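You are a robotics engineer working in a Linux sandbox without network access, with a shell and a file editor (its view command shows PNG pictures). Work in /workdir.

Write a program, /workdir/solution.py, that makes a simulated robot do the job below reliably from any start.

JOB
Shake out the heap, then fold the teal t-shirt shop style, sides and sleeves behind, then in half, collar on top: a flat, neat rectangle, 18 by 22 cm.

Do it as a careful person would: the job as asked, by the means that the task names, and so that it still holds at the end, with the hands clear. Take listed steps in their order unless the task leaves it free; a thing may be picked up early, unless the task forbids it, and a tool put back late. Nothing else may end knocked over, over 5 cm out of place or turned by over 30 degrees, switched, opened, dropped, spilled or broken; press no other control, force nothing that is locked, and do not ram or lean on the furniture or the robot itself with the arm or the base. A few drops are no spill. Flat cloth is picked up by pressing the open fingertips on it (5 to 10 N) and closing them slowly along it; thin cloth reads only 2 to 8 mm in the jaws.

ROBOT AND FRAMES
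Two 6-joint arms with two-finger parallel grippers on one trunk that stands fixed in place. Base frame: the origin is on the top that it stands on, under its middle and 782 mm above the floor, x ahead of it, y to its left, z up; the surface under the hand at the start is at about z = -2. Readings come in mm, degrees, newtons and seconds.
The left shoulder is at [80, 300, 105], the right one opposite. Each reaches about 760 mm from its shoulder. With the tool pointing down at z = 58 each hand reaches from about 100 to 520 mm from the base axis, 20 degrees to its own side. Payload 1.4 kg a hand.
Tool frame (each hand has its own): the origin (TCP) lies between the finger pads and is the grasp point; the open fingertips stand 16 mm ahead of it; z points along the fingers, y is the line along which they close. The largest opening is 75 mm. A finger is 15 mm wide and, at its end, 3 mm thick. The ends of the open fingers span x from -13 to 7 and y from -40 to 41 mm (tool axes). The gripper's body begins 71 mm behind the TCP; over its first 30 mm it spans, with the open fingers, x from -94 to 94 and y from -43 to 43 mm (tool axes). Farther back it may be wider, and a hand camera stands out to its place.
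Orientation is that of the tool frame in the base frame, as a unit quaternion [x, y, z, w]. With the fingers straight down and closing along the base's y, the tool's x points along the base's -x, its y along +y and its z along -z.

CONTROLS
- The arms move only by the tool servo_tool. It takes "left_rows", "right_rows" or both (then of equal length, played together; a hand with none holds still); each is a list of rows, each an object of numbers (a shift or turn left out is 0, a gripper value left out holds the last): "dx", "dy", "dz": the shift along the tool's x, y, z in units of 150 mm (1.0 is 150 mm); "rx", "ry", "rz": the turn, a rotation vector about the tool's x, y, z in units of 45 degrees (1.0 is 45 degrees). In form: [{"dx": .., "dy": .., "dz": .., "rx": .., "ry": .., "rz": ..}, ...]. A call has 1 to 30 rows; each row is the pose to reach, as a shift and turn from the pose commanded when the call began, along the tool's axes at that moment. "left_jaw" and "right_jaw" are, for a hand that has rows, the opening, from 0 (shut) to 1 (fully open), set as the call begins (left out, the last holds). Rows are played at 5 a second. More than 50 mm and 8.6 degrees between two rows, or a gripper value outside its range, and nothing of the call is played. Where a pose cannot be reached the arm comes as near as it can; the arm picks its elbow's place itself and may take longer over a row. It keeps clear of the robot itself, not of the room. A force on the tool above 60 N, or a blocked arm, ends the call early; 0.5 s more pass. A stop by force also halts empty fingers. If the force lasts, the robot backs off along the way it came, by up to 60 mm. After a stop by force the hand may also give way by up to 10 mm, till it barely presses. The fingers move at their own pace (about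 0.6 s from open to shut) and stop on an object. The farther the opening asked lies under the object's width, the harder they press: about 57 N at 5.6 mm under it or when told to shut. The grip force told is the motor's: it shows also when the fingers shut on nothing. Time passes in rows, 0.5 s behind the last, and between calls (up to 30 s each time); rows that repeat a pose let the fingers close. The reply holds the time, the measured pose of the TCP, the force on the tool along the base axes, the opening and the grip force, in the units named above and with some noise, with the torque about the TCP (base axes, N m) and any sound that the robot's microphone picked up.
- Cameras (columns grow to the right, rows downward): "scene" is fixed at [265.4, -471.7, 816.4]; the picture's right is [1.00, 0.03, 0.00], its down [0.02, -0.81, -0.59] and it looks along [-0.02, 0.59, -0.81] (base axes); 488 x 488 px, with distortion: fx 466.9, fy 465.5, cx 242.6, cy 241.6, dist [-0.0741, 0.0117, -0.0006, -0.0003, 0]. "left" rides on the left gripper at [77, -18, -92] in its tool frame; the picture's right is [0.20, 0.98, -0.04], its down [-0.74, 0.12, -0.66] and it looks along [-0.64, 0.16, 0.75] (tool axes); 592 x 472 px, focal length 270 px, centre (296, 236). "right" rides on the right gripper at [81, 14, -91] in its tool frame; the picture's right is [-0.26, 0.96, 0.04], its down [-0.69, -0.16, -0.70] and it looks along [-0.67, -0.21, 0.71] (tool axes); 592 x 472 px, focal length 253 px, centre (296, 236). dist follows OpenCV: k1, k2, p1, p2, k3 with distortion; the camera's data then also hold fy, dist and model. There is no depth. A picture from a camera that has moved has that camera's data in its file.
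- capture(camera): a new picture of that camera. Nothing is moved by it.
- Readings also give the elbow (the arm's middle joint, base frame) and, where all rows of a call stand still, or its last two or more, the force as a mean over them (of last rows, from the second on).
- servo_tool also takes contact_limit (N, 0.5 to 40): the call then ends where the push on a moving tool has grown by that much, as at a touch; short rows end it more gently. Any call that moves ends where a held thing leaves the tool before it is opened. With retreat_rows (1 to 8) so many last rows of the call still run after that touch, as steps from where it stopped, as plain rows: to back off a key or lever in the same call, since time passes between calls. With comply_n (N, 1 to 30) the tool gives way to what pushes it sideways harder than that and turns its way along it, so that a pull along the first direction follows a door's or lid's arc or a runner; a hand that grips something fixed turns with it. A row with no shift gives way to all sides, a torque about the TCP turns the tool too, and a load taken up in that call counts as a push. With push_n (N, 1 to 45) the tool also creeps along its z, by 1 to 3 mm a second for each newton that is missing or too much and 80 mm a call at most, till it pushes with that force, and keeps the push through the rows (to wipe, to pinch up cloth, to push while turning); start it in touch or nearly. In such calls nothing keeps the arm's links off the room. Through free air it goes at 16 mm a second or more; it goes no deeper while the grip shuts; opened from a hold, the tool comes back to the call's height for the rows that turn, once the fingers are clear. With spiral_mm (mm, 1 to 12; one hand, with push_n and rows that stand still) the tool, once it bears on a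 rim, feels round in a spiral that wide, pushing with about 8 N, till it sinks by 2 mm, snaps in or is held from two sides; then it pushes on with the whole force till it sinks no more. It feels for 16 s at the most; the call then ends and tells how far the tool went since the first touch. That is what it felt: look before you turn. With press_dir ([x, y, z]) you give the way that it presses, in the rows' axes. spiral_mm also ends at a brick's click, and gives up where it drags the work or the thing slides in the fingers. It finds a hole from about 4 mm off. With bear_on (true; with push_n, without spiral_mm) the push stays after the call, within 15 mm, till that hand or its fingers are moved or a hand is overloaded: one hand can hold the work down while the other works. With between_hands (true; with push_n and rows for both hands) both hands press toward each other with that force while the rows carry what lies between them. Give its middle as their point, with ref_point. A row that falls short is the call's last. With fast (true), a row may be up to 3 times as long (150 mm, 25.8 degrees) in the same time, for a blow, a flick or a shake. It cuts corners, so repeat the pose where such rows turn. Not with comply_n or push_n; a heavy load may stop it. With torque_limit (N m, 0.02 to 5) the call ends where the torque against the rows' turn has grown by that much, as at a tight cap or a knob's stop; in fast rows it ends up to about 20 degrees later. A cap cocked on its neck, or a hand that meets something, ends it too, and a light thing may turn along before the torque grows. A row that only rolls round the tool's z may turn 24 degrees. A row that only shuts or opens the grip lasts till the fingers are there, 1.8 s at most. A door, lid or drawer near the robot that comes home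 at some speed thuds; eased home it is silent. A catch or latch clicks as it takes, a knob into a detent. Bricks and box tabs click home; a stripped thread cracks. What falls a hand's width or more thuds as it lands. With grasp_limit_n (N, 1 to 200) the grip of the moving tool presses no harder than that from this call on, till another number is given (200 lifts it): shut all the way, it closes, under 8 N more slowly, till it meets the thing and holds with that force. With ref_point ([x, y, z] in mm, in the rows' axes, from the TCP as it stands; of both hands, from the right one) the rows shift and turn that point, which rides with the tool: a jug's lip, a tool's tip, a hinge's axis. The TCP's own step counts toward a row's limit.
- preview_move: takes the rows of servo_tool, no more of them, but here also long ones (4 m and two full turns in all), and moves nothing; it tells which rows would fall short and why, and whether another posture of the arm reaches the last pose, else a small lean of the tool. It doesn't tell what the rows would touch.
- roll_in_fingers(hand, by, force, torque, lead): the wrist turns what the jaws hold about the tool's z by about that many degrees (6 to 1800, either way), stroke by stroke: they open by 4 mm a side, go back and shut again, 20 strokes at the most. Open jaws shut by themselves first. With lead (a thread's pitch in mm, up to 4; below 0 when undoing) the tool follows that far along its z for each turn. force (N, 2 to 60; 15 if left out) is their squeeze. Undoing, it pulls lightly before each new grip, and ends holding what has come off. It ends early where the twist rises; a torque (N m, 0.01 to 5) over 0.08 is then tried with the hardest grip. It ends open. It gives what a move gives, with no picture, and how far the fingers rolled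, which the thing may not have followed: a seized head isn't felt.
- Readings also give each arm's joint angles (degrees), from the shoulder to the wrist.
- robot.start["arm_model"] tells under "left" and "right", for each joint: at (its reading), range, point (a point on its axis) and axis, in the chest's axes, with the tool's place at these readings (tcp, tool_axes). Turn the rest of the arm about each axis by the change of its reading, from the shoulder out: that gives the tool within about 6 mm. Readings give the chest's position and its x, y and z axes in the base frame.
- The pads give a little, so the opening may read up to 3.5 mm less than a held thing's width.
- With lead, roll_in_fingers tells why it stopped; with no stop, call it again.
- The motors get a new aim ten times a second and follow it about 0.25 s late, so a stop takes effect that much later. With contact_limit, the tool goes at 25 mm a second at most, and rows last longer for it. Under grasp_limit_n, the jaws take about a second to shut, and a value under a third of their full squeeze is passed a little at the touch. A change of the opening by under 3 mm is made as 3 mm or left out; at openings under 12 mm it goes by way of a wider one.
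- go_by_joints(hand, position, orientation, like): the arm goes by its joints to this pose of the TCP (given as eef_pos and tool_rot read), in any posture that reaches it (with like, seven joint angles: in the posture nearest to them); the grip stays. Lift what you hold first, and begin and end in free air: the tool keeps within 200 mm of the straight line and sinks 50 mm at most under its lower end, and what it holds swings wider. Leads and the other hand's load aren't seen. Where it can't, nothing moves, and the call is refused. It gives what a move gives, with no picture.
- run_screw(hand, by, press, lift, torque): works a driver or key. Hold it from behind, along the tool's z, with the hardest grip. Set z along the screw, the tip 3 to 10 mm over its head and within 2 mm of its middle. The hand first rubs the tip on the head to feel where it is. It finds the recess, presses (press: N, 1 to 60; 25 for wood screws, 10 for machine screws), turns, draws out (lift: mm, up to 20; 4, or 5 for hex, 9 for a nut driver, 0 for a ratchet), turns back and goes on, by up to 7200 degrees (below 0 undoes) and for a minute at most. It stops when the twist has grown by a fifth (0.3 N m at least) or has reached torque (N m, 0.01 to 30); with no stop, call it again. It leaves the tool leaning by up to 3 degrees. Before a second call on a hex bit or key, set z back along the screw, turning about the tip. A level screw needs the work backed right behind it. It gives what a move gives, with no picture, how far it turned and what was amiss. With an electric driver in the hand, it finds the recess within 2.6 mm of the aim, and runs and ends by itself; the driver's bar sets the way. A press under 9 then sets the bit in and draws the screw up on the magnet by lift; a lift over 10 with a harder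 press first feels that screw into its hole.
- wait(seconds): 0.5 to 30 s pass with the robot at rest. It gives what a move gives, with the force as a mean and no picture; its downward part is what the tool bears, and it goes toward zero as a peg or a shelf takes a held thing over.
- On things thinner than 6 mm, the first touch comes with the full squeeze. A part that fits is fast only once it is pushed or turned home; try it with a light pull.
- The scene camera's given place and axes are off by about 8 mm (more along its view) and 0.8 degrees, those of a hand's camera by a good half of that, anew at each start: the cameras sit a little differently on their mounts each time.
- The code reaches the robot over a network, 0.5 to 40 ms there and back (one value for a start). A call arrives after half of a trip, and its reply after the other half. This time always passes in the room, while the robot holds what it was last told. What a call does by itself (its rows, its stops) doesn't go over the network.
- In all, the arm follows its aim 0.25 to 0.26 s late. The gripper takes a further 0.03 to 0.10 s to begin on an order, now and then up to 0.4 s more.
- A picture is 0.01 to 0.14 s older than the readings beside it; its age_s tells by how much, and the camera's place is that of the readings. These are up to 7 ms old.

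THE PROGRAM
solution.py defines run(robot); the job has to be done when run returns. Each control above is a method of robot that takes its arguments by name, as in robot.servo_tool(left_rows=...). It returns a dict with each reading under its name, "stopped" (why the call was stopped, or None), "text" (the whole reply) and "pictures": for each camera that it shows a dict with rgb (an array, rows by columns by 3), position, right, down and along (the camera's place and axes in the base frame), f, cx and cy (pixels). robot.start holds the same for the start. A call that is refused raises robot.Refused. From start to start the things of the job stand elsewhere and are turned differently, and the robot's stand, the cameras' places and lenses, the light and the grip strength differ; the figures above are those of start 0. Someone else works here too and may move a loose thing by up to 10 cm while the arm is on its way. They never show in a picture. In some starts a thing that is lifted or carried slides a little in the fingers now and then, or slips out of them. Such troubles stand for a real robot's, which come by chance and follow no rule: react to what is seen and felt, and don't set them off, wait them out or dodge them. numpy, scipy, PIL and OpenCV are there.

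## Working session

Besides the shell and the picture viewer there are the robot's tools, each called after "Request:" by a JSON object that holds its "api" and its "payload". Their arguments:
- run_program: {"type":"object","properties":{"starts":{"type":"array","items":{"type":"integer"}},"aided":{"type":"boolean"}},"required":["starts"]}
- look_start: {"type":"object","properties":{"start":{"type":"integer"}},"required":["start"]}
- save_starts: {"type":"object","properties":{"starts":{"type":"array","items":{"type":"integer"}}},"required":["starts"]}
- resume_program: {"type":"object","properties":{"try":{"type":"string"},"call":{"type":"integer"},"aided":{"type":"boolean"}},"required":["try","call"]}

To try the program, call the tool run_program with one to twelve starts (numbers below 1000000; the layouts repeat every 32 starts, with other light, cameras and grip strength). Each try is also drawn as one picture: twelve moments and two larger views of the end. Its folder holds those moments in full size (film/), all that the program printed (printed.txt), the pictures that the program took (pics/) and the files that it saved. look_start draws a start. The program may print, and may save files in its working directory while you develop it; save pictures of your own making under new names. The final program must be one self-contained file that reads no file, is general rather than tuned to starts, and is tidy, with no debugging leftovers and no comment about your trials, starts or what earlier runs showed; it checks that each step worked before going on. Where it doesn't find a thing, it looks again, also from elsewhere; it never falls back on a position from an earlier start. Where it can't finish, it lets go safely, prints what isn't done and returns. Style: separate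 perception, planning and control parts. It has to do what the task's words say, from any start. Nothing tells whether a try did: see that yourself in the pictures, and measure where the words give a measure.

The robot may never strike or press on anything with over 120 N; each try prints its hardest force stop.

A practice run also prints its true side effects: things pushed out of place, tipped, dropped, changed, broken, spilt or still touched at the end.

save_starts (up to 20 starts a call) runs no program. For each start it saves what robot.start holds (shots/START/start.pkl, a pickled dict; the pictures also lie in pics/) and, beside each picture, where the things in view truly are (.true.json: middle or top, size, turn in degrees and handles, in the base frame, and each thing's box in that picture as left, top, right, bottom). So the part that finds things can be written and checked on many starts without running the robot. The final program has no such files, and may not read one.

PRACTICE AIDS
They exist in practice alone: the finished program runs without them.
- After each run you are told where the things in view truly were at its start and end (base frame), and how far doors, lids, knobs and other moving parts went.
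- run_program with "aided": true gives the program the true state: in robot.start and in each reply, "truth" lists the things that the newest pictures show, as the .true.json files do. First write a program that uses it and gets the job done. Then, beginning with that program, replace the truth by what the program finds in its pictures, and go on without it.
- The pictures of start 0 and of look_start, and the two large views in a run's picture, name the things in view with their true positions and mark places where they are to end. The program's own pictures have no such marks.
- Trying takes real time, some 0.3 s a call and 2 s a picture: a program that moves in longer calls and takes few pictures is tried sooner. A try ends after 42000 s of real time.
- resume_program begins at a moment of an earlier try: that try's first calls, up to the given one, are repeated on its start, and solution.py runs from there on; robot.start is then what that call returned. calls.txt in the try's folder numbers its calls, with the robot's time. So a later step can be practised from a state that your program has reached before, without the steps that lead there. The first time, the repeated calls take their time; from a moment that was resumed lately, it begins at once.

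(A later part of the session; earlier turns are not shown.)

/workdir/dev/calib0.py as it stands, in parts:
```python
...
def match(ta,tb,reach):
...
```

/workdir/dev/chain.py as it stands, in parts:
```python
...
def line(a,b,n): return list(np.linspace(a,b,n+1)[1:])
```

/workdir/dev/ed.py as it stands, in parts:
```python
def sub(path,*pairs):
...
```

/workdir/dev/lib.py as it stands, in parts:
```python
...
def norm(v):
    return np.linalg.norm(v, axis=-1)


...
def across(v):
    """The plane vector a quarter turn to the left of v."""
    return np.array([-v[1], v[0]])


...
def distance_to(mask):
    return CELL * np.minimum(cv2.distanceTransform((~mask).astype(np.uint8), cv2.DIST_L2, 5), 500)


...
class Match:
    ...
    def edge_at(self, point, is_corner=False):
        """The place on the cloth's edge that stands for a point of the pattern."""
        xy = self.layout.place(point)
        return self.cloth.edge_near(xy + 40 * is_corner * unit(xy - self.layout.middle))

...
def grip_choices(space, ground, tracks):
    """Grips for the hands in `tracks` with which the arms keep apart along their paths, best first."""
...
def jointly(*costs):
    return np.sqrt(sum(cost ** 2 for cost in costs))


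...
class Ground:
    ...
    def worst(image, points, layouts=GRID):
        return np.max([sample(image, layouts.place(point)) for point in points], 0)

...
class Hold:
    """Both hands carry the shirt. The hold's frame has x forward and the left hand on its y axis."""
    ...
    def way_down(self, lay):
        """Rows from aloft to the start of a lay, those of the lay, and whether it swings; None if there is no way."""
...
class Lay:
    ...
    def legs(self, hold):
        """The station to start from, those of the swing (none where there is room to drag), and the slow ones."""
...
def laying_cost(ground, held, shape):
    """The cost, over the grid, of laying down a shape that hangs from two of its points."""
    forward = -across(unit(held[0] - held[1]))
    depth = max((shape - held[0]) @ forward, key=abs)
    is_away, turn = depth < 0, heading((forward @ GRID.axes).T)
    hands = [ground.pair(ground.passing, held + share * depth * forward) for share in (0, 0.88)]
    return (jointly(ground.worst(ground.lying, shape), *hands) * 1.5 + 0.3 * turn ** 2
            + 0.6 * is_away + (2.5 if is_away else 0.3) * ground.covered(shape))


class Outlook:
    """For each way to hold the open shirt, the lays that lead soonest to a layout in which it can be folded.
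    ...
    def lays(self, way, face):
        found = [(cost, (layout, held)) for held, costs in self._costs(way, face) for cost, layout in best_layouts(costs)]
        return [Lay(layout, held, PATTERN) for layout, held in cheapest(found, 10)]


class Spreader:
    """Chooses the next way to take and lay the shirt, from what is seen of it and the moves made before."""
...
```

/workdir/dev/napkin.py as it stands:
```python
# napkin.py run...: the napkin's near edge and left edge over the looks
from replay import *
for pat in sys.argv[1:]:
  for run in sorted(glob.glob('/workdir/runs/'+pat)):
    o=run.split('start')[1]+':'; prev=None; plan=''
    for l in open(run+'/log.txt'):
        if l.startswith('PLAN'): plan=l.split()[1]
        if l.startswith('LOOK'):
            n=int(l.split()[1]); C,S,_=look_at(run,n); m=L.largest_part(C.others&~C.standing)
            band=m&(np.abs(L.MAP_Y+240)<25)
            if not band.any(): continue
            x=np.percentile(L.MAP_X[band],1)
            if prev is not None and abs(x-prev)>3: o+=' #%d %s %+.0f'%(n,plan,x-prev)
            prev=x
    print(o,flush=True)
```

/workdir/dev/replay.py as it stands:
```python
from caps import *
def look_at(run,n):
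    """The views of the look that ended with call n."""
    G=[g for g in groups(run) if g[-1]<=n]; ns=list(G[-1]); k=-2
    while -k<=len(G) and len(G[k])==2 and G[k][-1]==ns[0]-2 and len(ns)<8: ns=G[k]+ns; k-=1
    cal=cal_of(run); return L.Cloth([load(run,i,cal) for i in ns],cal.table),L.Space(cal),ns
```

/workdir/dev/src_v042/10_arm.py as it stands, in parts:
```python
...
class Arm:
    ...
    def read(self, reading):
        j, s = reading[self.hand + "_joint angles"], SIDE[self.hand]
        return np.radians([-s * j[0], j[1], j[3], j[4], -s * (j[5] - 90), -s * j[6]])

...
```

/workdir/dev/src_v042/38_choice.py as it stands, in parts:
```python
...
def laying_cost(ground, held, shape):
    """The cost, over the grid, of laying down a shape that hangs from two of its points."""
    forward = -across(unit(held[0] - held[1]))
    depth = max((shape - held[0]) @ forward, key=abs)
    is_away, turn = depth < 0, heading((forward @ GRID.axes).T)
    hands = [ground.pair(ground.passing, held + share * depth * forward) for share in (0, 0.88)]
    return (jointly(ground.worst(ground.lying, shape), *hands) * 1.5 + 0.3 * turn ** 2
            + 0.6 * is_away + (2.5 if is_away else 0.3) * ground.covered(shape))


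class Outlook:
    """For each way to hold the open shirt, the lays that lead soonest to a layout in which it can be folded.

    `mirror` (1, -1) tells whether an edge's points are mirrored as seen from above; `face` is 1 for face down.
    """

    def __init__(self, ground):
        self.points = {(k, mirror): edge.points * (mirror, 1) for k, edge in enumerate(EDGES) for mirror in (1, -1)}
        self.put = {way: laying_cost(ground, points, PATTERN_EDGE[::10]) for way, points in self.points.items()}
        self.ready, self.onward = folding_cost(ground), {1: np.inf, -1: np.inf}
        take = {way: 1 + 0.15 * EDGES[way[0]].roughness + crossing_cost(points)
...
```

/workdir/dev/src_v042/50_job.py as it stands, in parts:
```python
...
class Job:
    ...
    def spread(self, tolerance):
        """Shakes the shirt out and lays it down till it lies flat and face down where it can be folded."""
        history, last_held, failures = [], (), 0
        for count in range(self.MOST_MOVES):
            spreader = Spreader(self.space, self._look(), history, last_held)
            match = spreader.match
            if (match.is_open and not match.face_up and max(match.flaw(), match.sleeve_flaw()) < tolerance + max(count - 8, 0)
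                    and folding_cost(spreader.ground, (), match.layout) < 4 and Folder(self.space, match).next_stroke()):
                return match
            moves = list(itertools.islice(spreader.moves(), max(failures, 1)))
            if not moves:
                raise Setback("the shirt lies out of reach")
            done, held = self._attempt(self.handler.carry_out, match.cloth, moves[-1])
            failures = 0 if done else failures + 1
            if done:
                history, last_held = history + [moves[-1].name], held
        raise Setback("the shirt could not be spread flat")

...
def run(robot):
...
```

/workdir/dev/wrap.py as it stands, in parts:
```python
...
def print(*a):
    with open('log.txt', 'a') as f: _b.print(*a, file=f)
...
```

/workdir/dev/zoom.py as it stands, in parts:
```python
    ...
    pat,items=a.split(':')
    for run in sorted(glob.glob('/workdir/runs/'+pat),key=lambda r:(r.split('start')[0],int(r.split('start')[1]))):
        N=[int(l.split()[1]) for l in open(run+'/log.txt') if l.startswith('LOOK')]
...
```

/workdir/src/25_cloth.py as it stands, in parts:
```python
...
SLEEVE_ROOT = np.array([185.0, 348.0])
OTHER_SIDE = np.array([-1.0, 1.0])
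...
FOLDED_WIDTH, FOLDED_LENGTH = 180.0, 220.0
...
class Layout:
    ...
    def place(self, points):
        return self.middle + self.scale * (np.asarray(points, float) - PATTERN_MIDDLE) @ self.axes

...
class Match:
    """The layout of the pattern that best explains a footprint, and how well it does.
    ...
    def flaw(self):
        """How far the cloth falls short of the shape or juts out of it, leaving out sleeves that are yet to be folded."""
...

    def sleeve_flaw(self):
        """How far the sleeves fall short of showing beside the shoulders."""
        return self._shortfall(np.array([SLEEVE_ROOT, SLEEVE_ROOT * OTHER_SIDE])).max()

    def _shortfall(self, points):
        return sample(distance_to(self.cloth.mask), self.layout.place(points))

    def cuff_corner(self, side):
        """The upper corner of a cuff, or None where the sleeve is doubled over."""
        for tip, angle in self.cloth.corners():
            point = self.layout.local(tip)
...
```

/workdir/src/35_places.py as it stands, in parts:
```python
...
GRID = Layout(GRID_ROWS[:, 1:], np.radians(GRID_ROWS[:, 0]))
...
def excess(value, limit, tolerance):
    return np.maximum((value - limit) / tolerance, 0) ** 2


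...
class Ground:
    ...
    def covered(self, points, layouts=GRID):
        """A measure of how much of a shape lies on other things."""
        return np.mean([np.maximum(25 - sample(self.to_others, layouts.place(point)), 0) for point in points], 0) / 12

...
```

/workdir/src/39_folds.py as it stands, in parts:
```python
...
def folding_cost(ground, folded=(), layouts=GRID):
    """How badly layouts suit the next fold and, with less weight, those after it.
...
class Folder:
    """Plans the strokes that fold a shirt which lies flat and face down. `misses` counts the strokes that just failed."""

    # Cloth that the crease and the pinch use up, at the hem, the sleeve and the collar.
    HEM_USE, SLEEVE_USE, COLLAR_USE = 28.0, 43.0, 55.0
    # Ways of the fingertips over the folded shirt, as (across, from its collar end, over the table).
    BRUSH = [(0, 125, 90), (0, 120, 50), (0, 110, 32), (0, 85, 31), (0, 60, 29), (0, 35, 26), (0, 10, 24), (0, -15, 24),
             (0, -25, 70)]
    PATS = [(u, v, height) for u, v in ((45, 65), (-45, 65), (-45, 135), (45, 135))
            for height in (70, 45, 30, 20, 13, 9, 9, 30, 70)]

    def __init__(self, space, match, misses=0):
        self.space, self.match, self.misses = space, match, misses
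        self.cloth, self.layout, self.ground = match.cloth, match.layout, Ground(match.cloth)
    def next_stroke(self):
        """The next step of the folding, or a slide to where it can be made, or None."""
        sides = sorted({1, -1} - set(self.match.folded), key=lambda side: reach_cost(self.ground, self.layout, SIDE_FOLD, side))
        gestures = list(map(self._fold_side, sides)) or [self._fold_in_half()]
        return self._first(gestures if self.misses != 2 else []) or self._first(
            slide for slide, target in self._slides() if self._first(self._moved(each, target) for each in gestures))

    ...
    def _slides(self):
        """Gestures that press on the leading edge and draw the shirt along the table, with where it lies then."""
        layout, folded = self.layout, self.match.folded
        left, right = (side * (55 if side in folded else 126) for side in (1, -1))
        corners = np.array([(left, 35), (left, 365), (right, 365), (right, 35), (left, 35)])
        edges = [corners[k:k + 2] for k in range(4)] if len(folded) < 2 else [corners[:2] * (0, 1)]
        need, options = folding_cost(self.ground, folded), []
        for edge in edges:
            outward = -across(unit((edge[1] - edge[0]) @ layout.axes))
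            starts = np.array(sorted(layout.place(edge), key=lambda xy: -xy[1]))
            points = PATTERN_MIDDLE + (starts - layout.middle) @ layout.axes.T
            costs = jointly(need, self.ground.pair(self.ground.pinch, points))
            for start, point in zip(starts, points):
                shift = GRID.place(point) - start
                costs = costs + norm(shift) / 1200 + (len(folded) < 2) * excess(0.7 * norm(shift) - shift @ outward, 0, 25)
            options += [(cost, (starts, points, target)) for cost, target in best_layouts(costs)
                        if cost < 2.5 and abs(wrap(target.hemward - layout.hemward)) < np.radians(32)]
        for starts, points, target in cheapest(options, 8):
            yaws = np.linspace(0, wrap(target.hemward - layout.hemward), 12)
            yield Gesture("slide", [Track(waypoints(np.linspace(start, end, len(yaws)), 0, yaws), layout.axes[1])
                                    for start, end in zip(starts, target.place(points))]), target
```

```bash
cd /workdir/dev; cat ../runs/0{32,35,42,43}_*/log.txt | grep ^PLAN | awk '{print $2}' | sed 's/(.*,/(/' | grep -E "^(shou|hem|side)" | sort | uniq -c | awk '{printf "%s:%s ",$2,$1}'; echo; cat > t.py <<'E'
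from replay import *
import itertools,traceback
for r,n in (('043_start218',105),('043_start209',146)):
    C,S,_=look_at('/workdir/runs/'+r,n); S.to_standing=L.distance_to(C.standing); sp=L.Spreader(S,C); M=sp.match
    O=L.Outlook(sp.ground); face=-1; way=(1,1); points=O.points[way]
    tips=[M.edge_at(p,p[1]==0) for p in points]
    tracks={h:t._replace(closing=L.across(t.closing)) if p[1]>0 else t for h,t,p in zip(L.HANDS,map(sp._track,tips),points)}
    grips=next(L.grip_choices(S,sp.ground,tracks)); H=L.Hold(S,grips,C.middle); print('span',H.span)
    for lay in O.lays(way,face):
        why=''
        try:
            first,swing,rest=lay.legs(H); why='legs ok swing %d'%len(swing)
        except L.Setback as e: why=str(e)+' '+traceback.extract_tb(e.__traceback__)[1].line[:50]
        print(lay.layout.middle,round(np.degrees(lay.layout.hemward)),lay.sense,lay.end,round(lay.depth),bool(H.way_down(lay)),why)
E
python3 t.py; H=280 python3 zoom.py 4 400 '043_start198:222,240,303' '043_start223:191'
```

```text
hem<(-160):1 hem<(-165):6 hem>(15):2 hem>(20):13 hem>(25):16 hem>(30):16 hem>(35):5 hem>(40):1 hem>(45):7 hem>(50):5 hem>(55):3 hem>(60):5 hem>(65):1 shou<(-70):3 shou<(0):16 shou<(15):4 shou<(20):20 shou<(25):20 shou<(30):13 shou<(35):15 shou<(40):5 shou<(45):14 shou<(5):4 shou<(50):3 shou<(55):13 shou<(60):19 shou<(65):6 shou<(70):5 shou<(75):3 side<(-70):19 side<(105):3 side<(150):1 side<(20):1 side<(25):2 side<(50):1 side<(60):1 side<(65):5 side<(70):12 side>(-60):1 side>(-65):1 side>(-70):1 side>(20):5 side>(25):1 side>(60):1 side>(65):4 
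span 233.9203078121278
[330.  60.] 70 1.0 [276.7 -86.5] 393 False the arms would meet landing = [station(75, 50, 1), station(0, 10, 1)]
[340.  40.] 75 1.0 [ 299.7 -110.6] 393 False the arms would meet landing = [station(75, 50, 1), station(0, 10, 1)]
[320.  70.] 65 1.0 [254.1 -71.3] 393 False the arms would meet landing = [station(75, 50, 1), station(0, 10, 1)]
[330.  30.] 80 1.0 [ 302.9 -123.5] 393 False the arms would meet landing = [station(75, 50, 1), station(0, 10, 1)]
[320.  80.] 60 1.0 [242. -55.] 393 False the arms would meet landing = [station(75, 50, 1), station(0, 10, 1)]
[380.   0.] 0 -1.0 [224.1   0. ] 393 True legs ok swing 0
[330.  20.] 85 1.0 [ 316.4 -135.3] 393 False there is no room to lay the shirt down raise Setback("there is no room to lay the shirt d
[370.  10.] 5 -1.0 [214.7  -3.6] 393 True legs ok swing 0
[360.  20.] 15 -1.0 [209.4 -20.3] 393 True legs ok swing 0
[360.  20.] 10 -1.0 [206.5  -7.1] 393 True legs ok swing 0
span 218.64931948368263
[320.  80.] 70 1.0 [266.7 -66.5] 393 False the arms would meet landing = [station(75, 50, 1), station(0, 10, 1)]
[310.  80.] 65 1.0 [244.1 -61.3] 393 False the arms would meet landing = [station(75, 50, 1), station(0, 10, 1)]
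[330.  80.] 75 1.0 [289.7 -70.6] 393 False the arms would meet landing = [station(75, 50, 1), station(0, 10, 1)]
[300.  80.] 60 1.0 [222. -55.] 393 False the arms would meet landing = [station(75, 50, 1), station(0, 10, 1)]
[330.  60.] 80 1.0 [302.9 -93.5] 393 False the arms would meet landing = [station(75, 50, 1), station(0, 10, 1)]
[370.  10.] 5 -1.0 [214.7  -3.6] 393 True legs ok swing 0
[360.  20.] 10 -1.0 [206.5  -7.1] 393 True legs ok swing 0
[360.  20.] 15 -1.0 [209.4 -20.3] 393 True legs ok swing 0
[370.   0.] 0 -1.0 [214.1   0. ] 393 True legs ok swing 0
[350.  40.] 20 -1.0 [203.5 -13.3] 393 True legs ok swing 0
```

View /workdir/view/m.jpg

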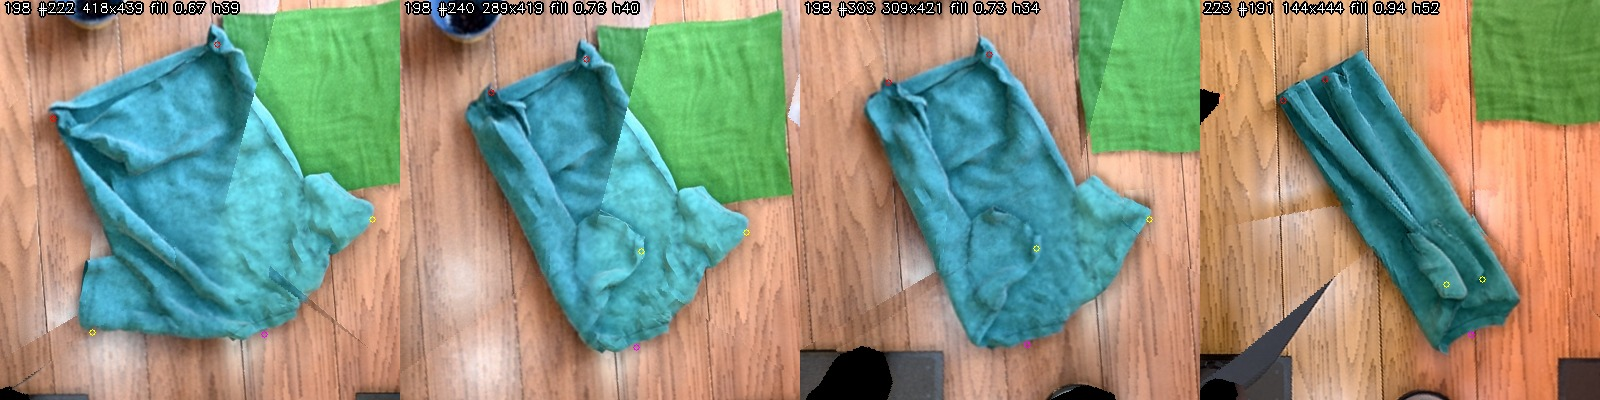

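```bash
cd /workdir/dev; cat simplan.py; cat ../runs/0{35,42,43}_*/log.txt | grep -E "^(MATCH|NOTE)" | awk '/^MATCH/{if($7 ~ /^k/ && !o){printf "\n%s %s %s",$3,$5,$7; o=1} if($7 !~ /^k/) o=0} /^NOTE/{printf " %s %s",$3,$5}' | sort -k3 | paste - - - 
```

```text
# the planners on an ideal shirt, for all layouts
from feas import *
LAY=pickle.load(open('/workdir/dev/layouts.pkl','rb'))
def world(i,Y,folded,up=False):
    nap=L.paint(np.array(LAY[i]['green napkin']['corners'])[:,:2]); bowl=np.zeros_like(nap)
    for n,t in LAY[i].items():
        if 'bowl' in n: bowl=np.hypot(L.MAP_X-t['centre'][0],L.MAP_Y-t['centre'][1])<35
    M=ideal(Y,folded,nap|bowl); S.to_standing=L.distance_to(bowl); M.cloth.standing=bowl; M.cloth.print_area=2000*up; return M
f=lambda Y:'(%.0f,%.0f,%.0f)'%(*Y.middle,np.degrees(L.wrap(Y.hemward)))
def one(i):
    rng=np.random.default_rng(i+int(sys.argv[1])); up=bool(rng.integers(2)); Y=L.Layout((380,70),np.radians(rng.choice([200,200,20,110,290]))); out='%d %s%s'%(i,'U' if up else 'D',f(Y)); last=['corners']; t=time.time()
    noisy=lambda Y,s:L.Layout(Y.middle+rng.normal(0,s,2),Y.hemward+rng.normal(0,s/200))
    for k in range(7):
        P=L.Spreader(S,world(i,Y,(),up).cloth,last,[np.zeros(2)]*2)
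        if not up and k and L.folding_cost(P.ground,(),P.match.layout)<4 and L.Folder(S,P.match).next_stroke(): break
        m=next(P.moves()); out+=' '+m.name[:4]
        if m.name not in('hem','shoulders','side'): return out+' FAIL'
        lay=m.lays[0]; hold=L.Hold(S,m.grips,P.cloth.middle); up^=bool(hold.flips(lay)); Y=noisy(lay.layout,10); last=last+[m.name]
        out+=('>' if lay.sense>0 else '<')+('~' if hold.way_down(lay)[2] else '')+('U' if up else 'D')+f(lay.layout)
    else: return out+' FAIL'
    folded=(); laid=[]
    for k in range(12):
        M=world(i,Y,folded); M.sleeve_tip=lambda s:Y.place((s*(88 if s in laid else 145),310)); F=L.Folder(S,M); st=F.next_stroke()
        if not st: return out+' STUCK'+f(Y)
        out+=' '+st.name[:3]+{0:'',1:'+',-1:'-'}[st.side]
        if st.name=='halve':
            break
        if st.name=='sleeve': laid.append(st.side); out+=list(st.grips)[0][0]
        if st.name=='side': folded+=(st.side,); Y=noisy(L.Layout(Y.middle+10*st.side*Y.axes[0],Y.hemward),4)
        if st.name=='slide':
            p=st.paths['left']; Y=L.Layout(p[-1,:2]+L.rz(p[-1,3])[:2,:2]@(Y.middle-p[0,:2]),Y.hemward+p[-1,3]); out+=f(Y); Y=noisy(Y,5)
    return out+' %.0fs'%(time.time()-t)
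if __name__=='__main__':
    with Pool(2) as p:
        for o in p.imap(one,[int(a) for a in sys.argv[2:]] or range(32)): print(o,flush=True)
	a0.87 f14 k0.943	a0.88 f14 k0.953 203x213 0.94
a0.89 f11 k0.960 194x218 0.93	a0.91 f11 k0.967 200x201 0.93	a0.90 f6 k0.973 187x211 0.94
a0.92 f10 k0.973 191x228 0.92	a0.92 f6 k0.977 187x215 0.93	a0.95 f10 k0.978
a0.92 f10 k0.978 202x221 0.93	a0.96 f6 k0.978 207x212 0.92	a0.91 f10 k0.979 189x207 0.93
a0.94 f10 k0.981 208x215 0.93	a0.92 f12 k0.982 182x221 0.93	a0.94 f10 k0.982 195x196 0.94
a0.94 f13 k0.982 195x205 0.96	a0.91 f7 k0.983 204x215 0.94	a0.92 f7 k0.984 172x195 0.92
a0.94 f7 k0.985 193x208 0.92	a0.95 f12 k0.986 183x217 0.93	a0.94 f9 k0.986 189x225 0.92
a0.94 f6 k0.987	a0.96 f9 k0.987 177x232 0.91	a0.93 f10 k0.988 187x222 0.86
a0.99 f7 k0.988 196x219 0.91	a0.98 f7 k0.988 198x217 0.95	a0.97 f6 k0.989 184x220 0.93
a0.98 f6 k0.989 187x195 0.94	a0.96 f6 k0.989 201x228 0.90	a0.91 f6 k0.990 195x218 0.92
a0.93 f6 k0.991	a0.94 f8 k0.991 210x213 0.94	a0.96 f9 k0.992 215x218 0.91
a0.97 f8 k0.993 194x217 0.92	a0.95 f8 k0.994 190x219 0.93	a1.00 f7 k0.996 199x227 0.91
a0.97 f8 k0.997	a0.95 f10 k0.998 178x222 0.93	a0.94 f7 k0.999 167x222 0.92
a0.97 f4 k0.999 185x219 0.94	a0.95 f8 k0.999 189x196 0.96	a0.96 f8 k1.000 189x209 0.95
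a0.95 f4 k1.001 185x210 0.97	a0.97 f6 k1.001 205x212 0.91	a0.96 f4 k1.002 166x228 0.91
a0.97 f4 k1.002 181x213 0.96	a0.97 f4 k1.005 174x213 0.94	a1.00 f8 k1.006 197x208 0.95
a0.97 f6 k1.009 175x212 0.95	a0.97 f6 k1.012	
```

```bash
cd /workdir/dev; cp -r ../src src_v043; cat > t.py <<'E'
import ed
ed.sub('src/25_cloth.py',('    def sleeve_flaw(self):','    def _shortfall'),'''    def sleeve_flaw(self):
        """How far the sleeves fall short of showing beside the shoulders."""
        return self._shortfall(np.array([SLEEVE_ROOT, SLEEVE_ROOT * OTHER_SIDE])).max()

    def is_spread(self, tolerance):
        """Whether the shirt lies face down and in shape, with little of its length lost in rumples."""
        rumpled = 2 * FOLDED_LENGTH * (1 - self.layout.scale)
        return self.is_open and not self.face_up and max(self.flaw(), self.sleeve_flaw(), rumpled) < tolerance

''')
ed.sub('src/50_job.py',('            if (match.is_open and not','                return match'),
'''            if (match.is_spread(tolerance + max(count - 8, 0)) and folding_cost(spreader.ground, (), match.layout) < 4
                    and Folder(self.space, match).next_stroke()):
''')
ed.sub('src/35_places.py','''            + 0.6 * is_away + (2.5 if is_away else 0.3) * ground.covered(shape))''',
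'''            + is_away * (0.6 + excess(norm(held[0] - held[1]), 280, -20)) + (2.5 if is_away else 0.3) * ground.covered(shape))''')
ed.sub('src/39_folds.py',('            for start, point in zip(starts, points):','            options +='),
'''            shifts = [GRID.place(point) - start for start, point in zip(starts, points)]
            costs = costs + excess(np.maximum(*map(norm, shifts)), self.LEAST_SLIDE, -5)
            for shift in shifts:
                costs = costs + norm(shift) / 1200 + (len(folded) < 2) * excess(0.7 * norm(shift) - shift @ outward, 0, 25)
''',
'''    # Ways of the fingertips over the folded''','''    # A shorter slide only takes up the cloth's slack.
    LEAST_SLIDE = 35.0
    # Ways of the fingertips over the folded''')
ed.sub('dev/simplan.py','<35','<42')
E
python3 t.py; ../build.sh dev/logjob.py; cat > t.py <<'E'
from replay import *
from multiprocessing import Pool
import re,itertools
cv2.setNumThreads(1)
def f(run):
    ls=[l for l in open(run+'/log.txt') if l.startswith(('MATCH','PLAN','LOOK'))]; o=''
    for a,b in zip(ls,ls[1:]):
        if a.startswith('MATCH') and b.startswith('PLAN SLIDE'):
            m=re.search(r',(-?\d+)\) ([-+]*)',a); h=np.radians(float(m.group(1))); fo=tuple(1 if x=='+' else -1 for x in m.group(2))
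            C,S,_=look_at(run,int(a.split()[1])); S.to_standing=L.distance_to(C.standing)
            M=L.Match(C,h,fo); s=L.Folder(S,M).next_stroke()
            g=[np.array(x,float) for x in re.findall(r'[lr]\((-?\d+),(-?\d+)',b)]; e=[np.array(x.split(),float)[:2] for x in re.findall(r'\[([^]]*)\]',b)]
            o+=' #%s%s %.0f>%s'%(a.split()[1],m.group(2),max(L.norm(x-y) for x,y in zip(g,e)),s and (s.name[:3]+'%.0f'%max(L.norm(p[-1,:2]-p[0,:2]) for p in s.paths.values())))
    return o and run[-3:]+':'+o
with Pool(2) as p:
    for r in p.imap(f,sorted(glob.glob('/workdir/runs/04[23]_*'))):
        if r: print(r)
E
python3 t.py; timeout 400 python3 simplan.py 1 0 6 10 17 26 12 9 20 22 7
```

```text
165: #122- 125>sli137
167: #174- 81>sli80
170: #313 37>sid260 #326 26>sid257
171: #251- 119>sli103
174: #422+ 113>sli89
176: #198+ 99>sli82
178: #158+ 122>sli103 #202+- 150>sli151 #486+- 106>sli106
192: #248+ 161>sli170 #284+- 154>sli153
198: #240+ 142>sid213 #255+ 20>sli17 #271+ 11>sli10 #287+ 11>sli10 #303+ 9>sli10 #320+ 9>sli9 #616 67>sid196 #654- 116>sli117
209: #249+ 152>sli134 #280+- 88>sli88
221: #214-+ 109>sli109
222: #149+ 184>sli180 #205+- 169>sli168
223: #480-+ 113>sli113
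0 D(380,70,20) shou<D(320,60,25) sid- sli(370,-10,40) sid+ hal 6s
6 U(380,70,110) end FAIL
10 D(380,70,-160) side<D(350,-10,-70) shou<D(350,10,20) sid+ sli(290,130,25) sid- sli(350,20,50) hal 13s
17 U(380,70,-160) shou<D(350,10,20) sli(350,10,20) sli(340,-10,20) sid+ sli(320,140,55) sid- sli(340,30,55) hal 19s
26 D(380,70,110) shou>~D(330,40,85) sid- sid+ hal 6s
12 U(380,70,-70) side<D(360,-10,-70) shou<D(340,-50,30) sid+ sli(300,100,65) sid- hal 11s
9 U(380,70,-70) side<D(360,-10,-70) shou<~D(340,90,55) sid- sid+ hal 9s
20 D(380,70,110) shou<U(380,0,0) shou<U(380,0,0) shou<U(380,0,0) side>~D(350,30,15) sli(300,50,25) sid- sli(370,-20,45) sid+ hal 24s
22 D(380,70,110) side>~D(360,50,25) sli(310,60,35) sid- sli(370,10,45) sid+ hal 11s
7 U(380,70,-160) hem>~D(340,40,30) sli(320,70,40) sid- sli(380,20,50) sid+ hal 12sTraceback (most recent call last):
  File "/workdir/dev/t.py", line 16, in <module>
    ed.sub('src/35_places.py','''            + 0.6 * is_away + (2.5 if is_away else 0.3) * ground.covered(shape))''',
    ~~~~~~^^^^^^^^^^^^^^^^^^^^^^^^^^^^^^^^^^^^^^^^^^^^^^^^^^^^^^^^^^^^^^^^^^^^^^^^^^^^^^^^^^^^^^^^^^^^^^^^^^^^^^^^^^^
    '''            + is_away * (0.6 + excess(norm(held[0] - held[1]), 280, -20)) + (2.5 if is_away else 0.3) * ground.covered(shape))''')
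    ^^^^^^^^^^^^^^^^^^^^^^^^^^^^^^^^^^^^^^^^^^^^^^^^^^^^^^^^^^^^^^^^^^^^^^^^^^^^^^^^^^^^^^^^^^^^^^^^^^^^^^^^^^^^^^^^^^^^^^^^^^^^^^^^^^^^^
  File "/workdir/dev/ed.py", line 7, in sub
    assert s.count(a)==1,(s.count(a),a); s=s.replace(a,b)
           ^^^^^^^^^^^^^
AssertionError: (0, '            + 0.6 * is_away + (2.5 if is_away else 0.3) * ground.covered(shape))')
```

```bash
cd /workdir/dev; cp t.py slides.py; cat > t.py <<'E'
import ed
ed.sub('src/38_choice.py',('    return (jointly(ground.worst(ground.lying, shape), *hands)','\n\nclass Outlook'),
'''    cramped = excess(norm(held[0] - held[1]), 280, -20)
    return (jointly(ground.worst(ground.lying, shape), *hands) * 1.5 + 0.3 * turn ** 2
            + is_away * (0.6 + cramped) + (2.5 if is_away else 0.3) * ground.covered(shape))
''')
ed.sub('src/39_folds.py',('            for start, point in zip(starts, points):','            options +='),
'''            shifts = [GRID.place(point) - start for start, point in zip(starts, points)]
            costs = costs + excess(np.maximum(*map(norm, shifts)), self.LEAST_SLIDE, -5)
            for shift in shifts:
                costs = costs + norm(shift) / 1200 + (len(folded) < 2) * excess(0.7 * norm(shift) - shift @ outward, 0, 25)
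''',
'''    # Ways of the fingertips over the folded''','''    # A shorter slide only takes up the cloth's slack.
    LEAST_SLIDE = 35.0
    # Ways of the fingertips over the folded''')
ed.sub('dev/simplan.py','<35','<42')
E
python3 t.py; ../build.sh dev/logjob.py; python3 slides.py | grep -E "^(198|170|209)"; timeout 450 python3 simplan.py 1 0 6 10 17 26 12 9 20 22 7;
```

```text
170: #313 37>sid260 #326 26>sid257
198: #240+ 142>sid213 #255+ 20>sli47 #271+ 11>sli47 #287+ 11>sli48 #303+ 9>sli47 #320+ 9>sli40 #616 67>sid196 #654- 116>sli117
209: #249+ 152>sli134 #280+- 88>sli88
0 D(380,70,20) shou<D(320,60,25) sid- sli(370,-10,40) sid+ hal 6s
6 U(380,70,110) end FAIL
10 D(380,70,-160) side<D(350,-10,-70) shou<D(350,10,20) sid+ sli(290,130,25) sid- sli(350,20,50) hal 12s
17 U(380,70,-160) shou<D(350,10,20) sli(330,-20,25) sid+ sli(290,110,20) sid- sli(350,20,50) hal 14s
26 D(380,70,110) side>~D(360,40,20) sli(310,70,35) sid- sli(380,-0,45) sid+ hal 11s
12 U(380,70,-70) side<D(360,-10,-70) shou<D(340,-50,30) sid+ sli(300,100,65) sid- hal 11s
9 U(380,70,-70) side<D(360,-10,-70) shou<~D(340,90,55) sid- sid+ hal 8s
20 D(380,70,110) side>~D(340,30,15) sid+ sli(290,130,25) sid- sli(350,20,50) hal 12s
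22 D(380,70,110) side>~D(360,50,25) sli(310,60,35) sid- sli(370,10,45) sid+ hal 12s
7 U(380,70,-160) hem>~D(340,40,30) sli(320,70,40) sid- sli(380,20,50) sid+ hal 12s
```

```bash
cd /workdir/dev; timeout 570 python3 simplan.py 2
```

```text
0 U(380,70,-160) shou<D(320,60,25) sid- sli(370,-30,40) sid+ hal 7s
1 U(380,70,-160) shou<D(340,-30,35) sid+ sid- hal 5s
2 U(380,70,-70) side<U(350,60,-110) hem>D(320,40,50) sid- sid+ hal 11s
3 U(380,70,-70) side>~D(360,10,-70) shou<D(340,30,50) sid+ sid- hal 9s
4 D(380,70,20) shou<D(320,30,55) sid- sid+ hal 5s
5 U(380,70,110) shou<D(330,60,25) sid- sli(370,-20,40) sid+ hal 6s
6 U(380,70,-160) hem>~D(340,50,25) sli(280,60,35) sid- sli(370,10,45) sid+ hal 13s
7 D(380,70,-70) shou<D(320,70,40) sid- sli(380,20,50) sid+ hal 7s
8 U(380,70,-70) side<D(350,-10,-70) shou<D(340,-30,35) sid+ sid- hal 8s
9 D(380,70,-160) hem<D(400,10,-165) side<D(360,-10,-70) shou<~D(340,90,55) sid- sli(370,0,45) sid+ hal 14s
10 U(380,70,-160) shou<D(350,10,20) sid+ sli(290,130,25) sid- sli(340,30,55) hal 9s
11 U(380,70,-70) side>~D(360,50,-60) shou<D(330,70,30) sid- sli(390,10,50) sid+ hal 11s
12 D(380,70,-70) shou<D(340,-50,30) sid+ sli(330,130,50) sid- sli(350,10,55) hal 9s
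13 U(380,70,110) shou<D(330,30,55) sid- sid+ hal 5s
14 U(380,70,20) side>~D(350,0,65) sid+ sli(280,40,55) sid- hal 7s
15 U(380,70,-70) side<D(350,-10,-70) shou<D(340,-40,35) sid+ sid- sli(380,-30,45) hal 9s
16 U(380,70,-160) shou<D(320,40,50) sid- sid+ hal 5s
17 U(380,70,20) side>~D(350,40,20) sli(320,70,15) sid- sli(370,-30,40) sid+ hal 20s
18 U(380,70,-160) shou<D(330,70,30) sid- sli(380,10,50) sid+ hal 6s
19 D(380,70,110) side>~D(360,-20,60) sid+ sli(300,50,60) sid- hal 7s
20 U(380,70,-160) hem>~D(340,0,20) sid+ sli(290,120,25) sid- sli(350,20,50) hal 11s
21 D(380,70,110) side>~D(360,30,15) sli(310,50,25) sid- sli(380,-30,45) sid+ hal 11s
22 D(380,70,-160) side<D(350,-10,-70) shou<D(330,70,30) sid- sli(370,10,45) sid+ hal 9s
23 U(380,70,-160) shou<D(320,20,55) sid- sid+ hal 5s
24 U(380,70,20) side>~D(350,40,20) sid- sli(370,-10,40) sid+ hal 10s
25 D(380,70,110) corn FAIL
26 U(380,70,-70) side<D(350,-10,-70) shou<D(340,-40,35) sid+ sid- hal 8s
27 U(380,70,-160) shou<D(320,60,25) sid- sli(370,-10,40) sid+ hal 6s
28 D(380,70,-160) side<D(350,-20,-70) shou<D(350,0,45) sid+ sid- hal 9s
29 U(380,70,-70) side>~D(360,50,-60) shou<D(330,60,25) sid- sli(370,-0,45) sid+ hal 11s
30 U(380,70,-160) shou<D(350,10,20) sid+ sli(330,130,55) sid- hal 8s
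31 U(380,70,20) side>~D(360,50,25) sid- sli(370,-10,45) sid+ hal 8s
```

```bash
cd /workdir; diff -rq src dev/src_v043; ./build.sh final; wc -l solution.py; awk 'length>130{print FILENAME": "FNR": "length}' solution.py; grep -nE " +$" solution.py | head; python3 - <<'E'
import ast,collections,re
s=open('/workdir/solution.py').read(); t=ast.parse(s)
words=collections.Counter(re.findall(r'[A-Za-z_]\w*',s))
defs=set()
for n in ast.walk(t):
    if isinstance(n,(ast.FunctionDef,ast.ClassDef)): defs.add(n.name)
    if isinstance(n,ast.Name) and isinstance(n.ctx,ast.Store): defs.add(n.id)
    if isinstance(n,ast.Attribute) and isinstance(n.ctx,ast.Store): defs.add(n.attr)
print('once:',[d for d in defs if words[d]==1])
loaded={n.attr for n in ast.walk(t) if isinstance(n,ast.Attribute) and isinstance(n.ctx,ast.Load)}
print('attrs never read:',{n.attr for n in ast.walk(t) if isinstance(n,ast.Attribute) and isinstance(n.ctx,ast.Store)}-loaded)
for f in ast.walk(t):
    if isinstance(f,ast.FunctionDef):
        used={n.id for n in ast.walk(f) if isinstance(n,ast.Name) and isinstance(n.ctx,ast.Load)}
        st={n.id for n in ast.walk(f) if isinstance(n,ast.Name) and isinstance(n.ctx,ast.Store)}|{a.arg for a in f.args.args}
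        u=st-used-{'_','self','cls'}
        if u: print(f.name,u)
E
cat src/10_arm.py; sed -n 86,210p src/20_camera.py
```

```text
Files src/25_cloth.py and dev/src_v043/25_cloth.py differ
Files src/38_choice.py and dev/src_v043/38_choice.py differ
Files src/39_folds.py and dev/src_v043/39_folds.py differ
Files src/50_job.py and dev/src_v043/50_job.py differ
1806 solution.py
solution.py: 1641: 131
once: ['CUFF_LOW', 'NECK']
attrs never read: {'views'}
# ======================================================================================================
# Geometry and arm model
# ======================================================================================================

def about(axis, angle):
    """The rotation matrix about a coordinate axis, for one angle or an array of them."""
    i, j = (axis + 1) % 3, (axis + 2) % 3
    turn = np.zeros(np.shape(angle) + (3, 3))
    turn[..., axis, axis] = 1
    turn[..., i, i] = turn[..., j, j] = np.cos(angle)
    turn[..., j, i] = np.sin(angle)
    turn[..., i, j] = -turn[..., j, i]
    return turn


rx, ry, rz = (functools.partial(about, axis) for axis in range(3))


def wrap(angle, period=2 * np.pi):
    return (angle + period / 2) % period - period / 2


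def midrange(values):
    return (np.min(values) + np.max(values)) / 2


def norm(v):
    return np.linalg.norm(v, axis=-1)


def unit(v):
    v = np.asarray(v, float)
    return v / max(norm(v), 1e-9)


def across(v):
    """The plane vector a quarter turn to the left of v."""
    return np.array([-v[1], v[0]])


def heading(v):
    return np.arctan2(v[1], v[0])


def bearing(a):
    return np.array([np.cos(a), np.sin(a)])


def turn_between(a, b):
    return np.arccos(np.clip((np.sum(a * b) - 1) / 2, -1, 1))


SHOULDER = np.array([20.0, 0.0, 105.0])
UPPER_ARM, FOREARM, FOREARM_BEND, WRIST_LINK = 264.0, 252.2, np.radians(13.76), 74.1
WRIST_TO_TCP = np.array([44.0, 0.0, 166.1])
JOINT_LOW = np.radians([-140.0, -40.0, 24.0, -86.0, -86.0, -115.0])
JOINT_HIGH = np.radians([140.0, 115.0, 170.0, 86.0, 86.0, 115.0])
JOINT_HOME = np.radians([0.0, 25.0, 72.0, 83.0, 0.0, 0.0])
MIRROR = {"left": np.ones(6), "right": np.array([-1.0, 1, 1, 1, -1, -1])}
FINGER_TIP = np.array([[-13.0, 0.0, 16.0], [7.0, 0.0, 16.0]])
JAW_SPAN = 75.0
# Spheres (x, y, z, radius) round the hand, in the tool frame, and round the wrist motor, in its link's frame.
HAND_BALLS = np.array([[-3, 0, 2, 16], [-15, 0, -28, 30], [-40, 0, -62, 48], [-44, 0, -88, 62],
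                       [-44, 0, -130, 40], [-44, 0, -166, 45], [12, 0, -122, 22], [48, 0, -112, 24],
                       [86, 0, -102, 38]], float)
WRIST_BALLS = np.array([[-62, 0, 0, 52], [-45, 0, -45, 42]], float)
BALL_RADII = np.r_[HAND_BALLS[:, 3], WRIST_BALLS[:, 3], 60, 70, 62, 55, 50, 45, np.full(6, 40.0)]
WRIST_BALL, FIRST_ARM_BALL = 5, len(HAND_BALLS) + len(WRIST_BALLS)


class Arm:
    """Kinematics of one arm. Joint vectors are motor angles; `offset` is what the links truly differ by."""

    def __init__(self, hand, offset=np.zeros(6)):
        self.hand = hand
        self.base = np.array([60.0, 300.0 * SIDE[hand], 0.0])
        self.origin, self.offset = self.base, np.zeros(6)
        if offset.any():
            self.origin = self.base + self.pose(JOINT_HOME)[0] - self.pose(JOINT_HOME + offset)[0]
            self.offset = offset

    def read(self, reading):
        j, s = reading[self.hand + "_joint angles"], SIDE[self.hand]
        return np.radians([-s * j[0], j[1], j[3], j[4], -s * (j[5] - 90), -s * j[6]])

    def _chain(self, q):
        q = q + self.offset
        yaw = rz(q[0])
        shoulder = self.origin + yaw @ SHOULDER
        elbow = shoulder + yaw @ ry(q[1])[:, 2] * UPPER_ARM
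        knuckle = elbow + yaw @ ry(q[1] + q[2] - FOREARM_BEND)[:, 2] * FOREARM
        link = yaw @ ry(q[1] + q[2] + q[3])
        return shoulder, elbow, knuckle, knuckle + link[:, 2] * WRIST_LINK, link, link @ rx(q[4]) @ rz(q[5])

    def pose(self, q):
        """Place and axes of the tool."""
        *_, wrist, _, axes = self._chain(q)
        return wrist + axes @ WRIST_TO_TCP, axes

    def balls(self, q):
        """Centres of the spheres that cover the arm, in the order of BALL_RADII."""
        shoulder, elbow, knuckle, wrist, link, axes = self._chain(q)
        s = np.arange(6)[:, None] / 5
        return np.vstack([wrist + (WRIST_TO_TCP + HAND_BALLS[:, :3]) @ axes.T, wrist + WRIST_BALLS[:, :3] @ link.T,
                          elbow + s * (knuckle - elbow), shoulder + s * (elbow - shoulder)])

    def solve(self, place, axes):
        """Joints for a pose of the tool, or None."""
        wrist = place - axes @ WRIST_TO_TCP - self.origin
        yaw = heading(wrist)
        local = rz(-yaw) @ axes
        swing = -np.arcsin(np.clip(local[1, 2], -1, 1))
        pitch = (np.arctan2(local[0, 2], local[2, 2]) + 1.2) % (2 * np.pi) - 1.2
        roll = heading((ry(pitch) @ rx(swing)).T @ local[:, 0])
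        out = np.hypot(wrist[0], wrist[1]) - SHOULDER[0] - WRIST_LINK * np.sin(pitch)
        lift, bend = self._two_links(out, wrist[2] - SHOULDER[2] - WRIST_LINK * np.cos(pitch), FOREARM)
        q = np.array([yaw, lift, bend + FOREARM_BEND, pitch - lift - bend - FOREARM_BEND, swing, roll]) - self.offset
        return q if allowed(q) else None

    def solve_place(self, place, wrists):
        """For rows of the three wrist joints: the joints that put the TCP at a place, and the tool's axes."""
        flex, swing, roll = (wrists + self.offset[3:]).T
        link = ry(flex)
        hand = link @ rx(swing) @ rz(roll)
        x, y, z = (ry(-FOREARM_BEND)[:, 2] * FOREARM + link[:, :, 2] * WRIST_LINK + hand @ WRIST_TO_TCP).T
        aim = place - self.origin
        out = np.sqrt(np.maximum(aim[0] ** 2 + aim[1] ** 2 - y ** 2, 0))
        lift, bend = self._two_links(np.where(out > 0, out, np.nan) - SHOULDER[0], aim[2] - SHOULDER[2], np.hypot(x, z))
        yaw, bend = heading(aim) - np.arctan2(y, out), bend - np.arctan2(x, z)
        return np.c_[yaw, lift, bend, flex, swing, roll] - self.offset, rz(yaw) @ ry(lift + bend) @ hand

    @staticmethod
    def _two_links(out, rise, second):
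        c = (out ** 2 + rise ** 2 - UPPER_ARM ** 2 - second ** 2) / (2 * UPPER_ARM * second)
        bend = np.arccos(np.where(np.abs(c) < 0.985, c, np.nan))
        return np.arctan2(out, rise) - np.arctan2(second * np.sin(bend), UPPER_ARM + second * c), bend


def allowed(q):
    return np.all((q >= JOINT_LOW - 1e-6) & (q <= JOINT_HIGH + 1e-6), axis=-1)


NOMINAL = {hand: Arm(hand) for hand in HANDS}


def gap_between(balls_a, balls_b):
    return (norm(balls_a[:, None] - balls_b) - BALL_RADII[:, None] - BALL_RADII).min()


def grain(view, z):
    """Contrast-normalised texture of the bare table in a view, and where it is valid."""
    rgb, seen = view.on_plane(z)
    bare = rgb[..., 2] < 0.95 * np.maximum(rgb[..., 0], 0.8 * rgb[..., 1])
    valid = grow(seen & bare & (np.abs(MAP_Y) < 440) & (MAP_X < 680), -4).astype(np.float32)

    def blur(image, sigma):
        return cv2.GaussianBlur(image * valid, (0, 0), sigma) / (cv2.GaussianBlur(valid, (0, 0), sigma) + 1e-4)

    grey = np.log(rgb.mean(-1) + 10)
    detail = blur(grey, 0.7) - blur(grey, 3)
    return detail / np.sqrt(blur(detail ** 2, 3) + 1e-4) * valid, valid


def match_grain(first, second, reach, half=18):
    """Pairs of map places that show the same patch of table in two textures, or None."""
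    (a, a_valid), (b, b_valid) = first, second
    b = np.pad(b, reach)
    pairs = []
    for i, j in itertools.product(*(range(half, n - half, 24) for n in MAP_SHAPE)):
        patch = np.s_[i - half:i + half + 1, j - half:j + half + 1]
        if a_valid[patch].mean() < 0.8 or b_valid[patch].mean() < 0.6:
            continue
        around = b[i - half:i + half + 1 + 2 * reach, j - half:j + half + 1 + 2 * reach]
        score = cv2.matchTemplate(around, a[patch], cv2.TM_CCORR) / (np.sum(a[patch] ** 2) + 1e-6)
        _, top, _, (u, v) = cv2.minMaxLoc(score)
        if top > 0.35 and 0 < u < 2 * reach and 0 < v < 2 * reach:
            du, dv = (0.5 * (lo - hi) / (lo - 2 * top + hi - 1e-9)
                      for lo, hi in ((score[v, u - 1], score[v, u + 1]), (score[v - 1, u], score[v + 1, u])))
            pairs.append(((j, i), (j + u + du - reach, i + v + dv - reach)))
    if len(pairs) < 10:
        return None
    pairs = np.array(pairs, np.float32)
    fit, agree = cv2.findHomography(pairs[:, 0], pairs[:, 1], cv2.RANSAC, 1.2)
    if fit is None or agree.sum() < max(10, 0.3 * len(pairs)):
        return None
    return cell_to_xy(pairs[agree.ravel() > 0])


class Calibration:
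    """Table height, joint offsets and camera mounts, adjusted till all views agree on the table's grain."""

    HAND_SPREAD = np.r_[np.radians([0.2, 0.2, 0.2, 2.5, 2, 2]), np.radians([0.3] * 3), [4.0] * 3]
    SCENE_SPREAD = np.r_[np.radians([0.5] * 3), 6, 6, 8]
    PLAY_SPREAD = np.radians([0.1, 0.1, 0.1, 0.3, 0.3, 0.3])
    SPREAD = np.r_[4.0, HAND_SPREAD, HAND_SPREAD, SCENE_SPREAD]
    SLOTS = {"left": np.arange(1, 13), "right": np.arange(13, 25), "scene": np.arange(25, 31)}
    TABLE_GUESS = -4.0

    def __init__(self):
        self.values = np.zeros(len(self.SPREAD))

    @property
    def table(self):
        return self.TABLE_GUESS + self.values[0]

    def arm(self, hand):
        return Arm(hand, self.values[self.SLOTS[hand]][:6])

    def correct(self, view):
        view.place, view.axes = self._camera(view, np.r_[self.values[self.SLOTS[view.camera]], np.zeros(6)])
        return view

    def fit(self, views):
        """Adjusts the values; tells whether both hands' pictures could be tied together."""
        for reach in (36, 6):
            textures = [grain(self.correct(view), self.table) for view in views]
            links = []
            for i, j in itertools.combinations(range(len(views)), 2):
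                pairs = match_grain(textures[i], textures[j], reach)
                if pairs is not None:
                    links.append([(k, views[k].rays_to(pairs[:, n], self.table)) for n, k in enumerate((i, j))])
            tied = [views[k].camera for link in links for k, _ in link]
            if min(tied.count(hand) for hand in HANDS) < 6:
                return False
            self._adjust(views, links)
        return True

    @staticmethod
    def _camera(view, x):
        place, axes = view.given
        if view.camera == "scene":
            return place + x[3:6], Rotation.from_rotvec(x[:3]).as_matrix() @ axes
        q = view.joints[view.camera]
        read_tcp, read_axes = NOMINAL[view.camera].pose(q)
        tcp, tool = Arm(view.camera, x[:6]).pose(q + x[12:])
        turn = tool @ read_axes.T
        return tcp + turn @ (place - read_tcp) + tool @ x[9:12], turn @ axes @ Rotation.from_rotvec(x[6:9]).as_matrix()

    def _adjust(self, views, links, step=1e-3):
        def hit(camera, rays, z):
            way = rays @ camera[1].T
            return camera[0][:2] + way[:, :2] * (z - camera[0][2]) / way[:, 2:]

        shared = len(self.SPREAD)
        spread = np.r_[self.SPREAD, np.tile(self.PLAY_SPREAD, len(views))]
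        slots = [np.r_[self.SLOTS[view.camera], shared + 6 * i + np.arange(6)] for i, view in enumerate(views)]
        x = np.zeros(len(spread))
        for tolerance in (30, 15, 6, 2, 2):
            z = self.TABLE_GUESS + x[0] * spread[0]
            cameras = [[self._camera(view, (x[k] + nudge) * spread[k]) for nudge in step * np.eye(len(k) + 1)[:, 1:]]
                       for view, k in zip(views, slots)]
            normal, slope = np.eye(len(x)), -x
            for link in links:
                jacobian, miss = np.zeros((len(link[0][1]), 2, len(x))), 0
                for sign, (i, rays) in zip((1, -1), link):
                    hits = np.array([hit(camera, rays, z) for camera in cameras[i]])
                    miss = miss + sign * hits[0]
                    jacobian[:, :, slots[i]] += sign * (hits[1:] - hits[0]).transpose(1, 2, 0) / step
                    jacobian[:, :, 0] += sign * (hit(cameras[i][0], rays, z + spread[0]) - hits[0])
                weight = 0.25 / (1 + (norm(miss) / tolerance) ** 2)
                weighted = (jacobian * weight[:, None, None]).reshape(-1, len(x))
                normal += weighted.T @ jacobian.reshape(-1, len(x))
                slope = slope - weighted.T @ miss.ravel()
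            x = x + np.linalg.solve(normal, slope)
        self.values = (x * spread)[:shared]
```

```bash
cd /workdir/dev; (python3 napkin.py '035_*' & python3 napkin.py '043_start198' '032_*'; wait) | grep '#'
```

```text
128: #83 corn<(390,0,-155) +58 #106 side<(360,-70,105) +42 #134 hem>(380,120,15) -100 #377 ends<(400,50,-145) +4
198: #122 corn<(390,-30,165) -6 #142 side<(360,-70,105) +4 #167 hem>(320,40,45) -6 #455 SIDE- +4 #505 PATr +4 #565 ends<(440,10,-115) -14 #587 side<(360,-20,-70) +8
100: #210 SIDE+ -4
134: #113 ends<(400,80,-140) -4 #324 PAT +4 #389 ends<(400,120,-140) -4 #411 corn<(390,-30,155) +36 #434 side<(360,-70,105) +28 #456 hem>(330,40,25) -106 #478 shou<(340,-10,45) -4
110: #251 shou<(330,-80,-70) +8 #273 shou<(330,-80,-70) -4 #338 side<(330,-60,-70) +4 #364 hem>(320,30,60) -4
137: #262 shou<(350,10,20) +9 #280 SIDE+ -7
112: #229 shou<(350,-30,60) +4 #280 side<(350,20,70) -4
145: #154 side<(420,-40,-70) -18 #362 side<(360,-20,-70) -26
152: #44 heap +4 #63 end -4 #193 SIDE+ +4
117: #83 ends<(420,10,-150) +18 #104 corn<(390,30,-165) -18 #273 SLEEVE+ -4 #287 HALVE +4
153: #259 ends<(420,-10,150) +4
118: #106 corn<(390,-50,150) +9 #134 side<(410,-70,150) +90 #155 hem>(300,70,40) -127 #201 shou<(350,-40,55) +26 #222 hem>(370,-40,55) +18 #250 shou<(330,120,25) -44 #358 side<(360,-40,50) +14 #382 corn<(380,-40,150) -12
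155: #41 heap +4 #104 corn<(390,30,-155) +50 #127 hem>(300,50,30) -50 #304 SIDE- +6
97: #209 SLEEVE+ -4
99: #104 side>(360,0,-70) +3 #129 shou<(340,-50,55) -4 #151 shou<(350,-30,60) +4 #291 side>(360,-10,65) +4 #334 SIDE+ -4 #364 side>(360,-10,65) +4 #453 corn<(390,-20,155) +6
```

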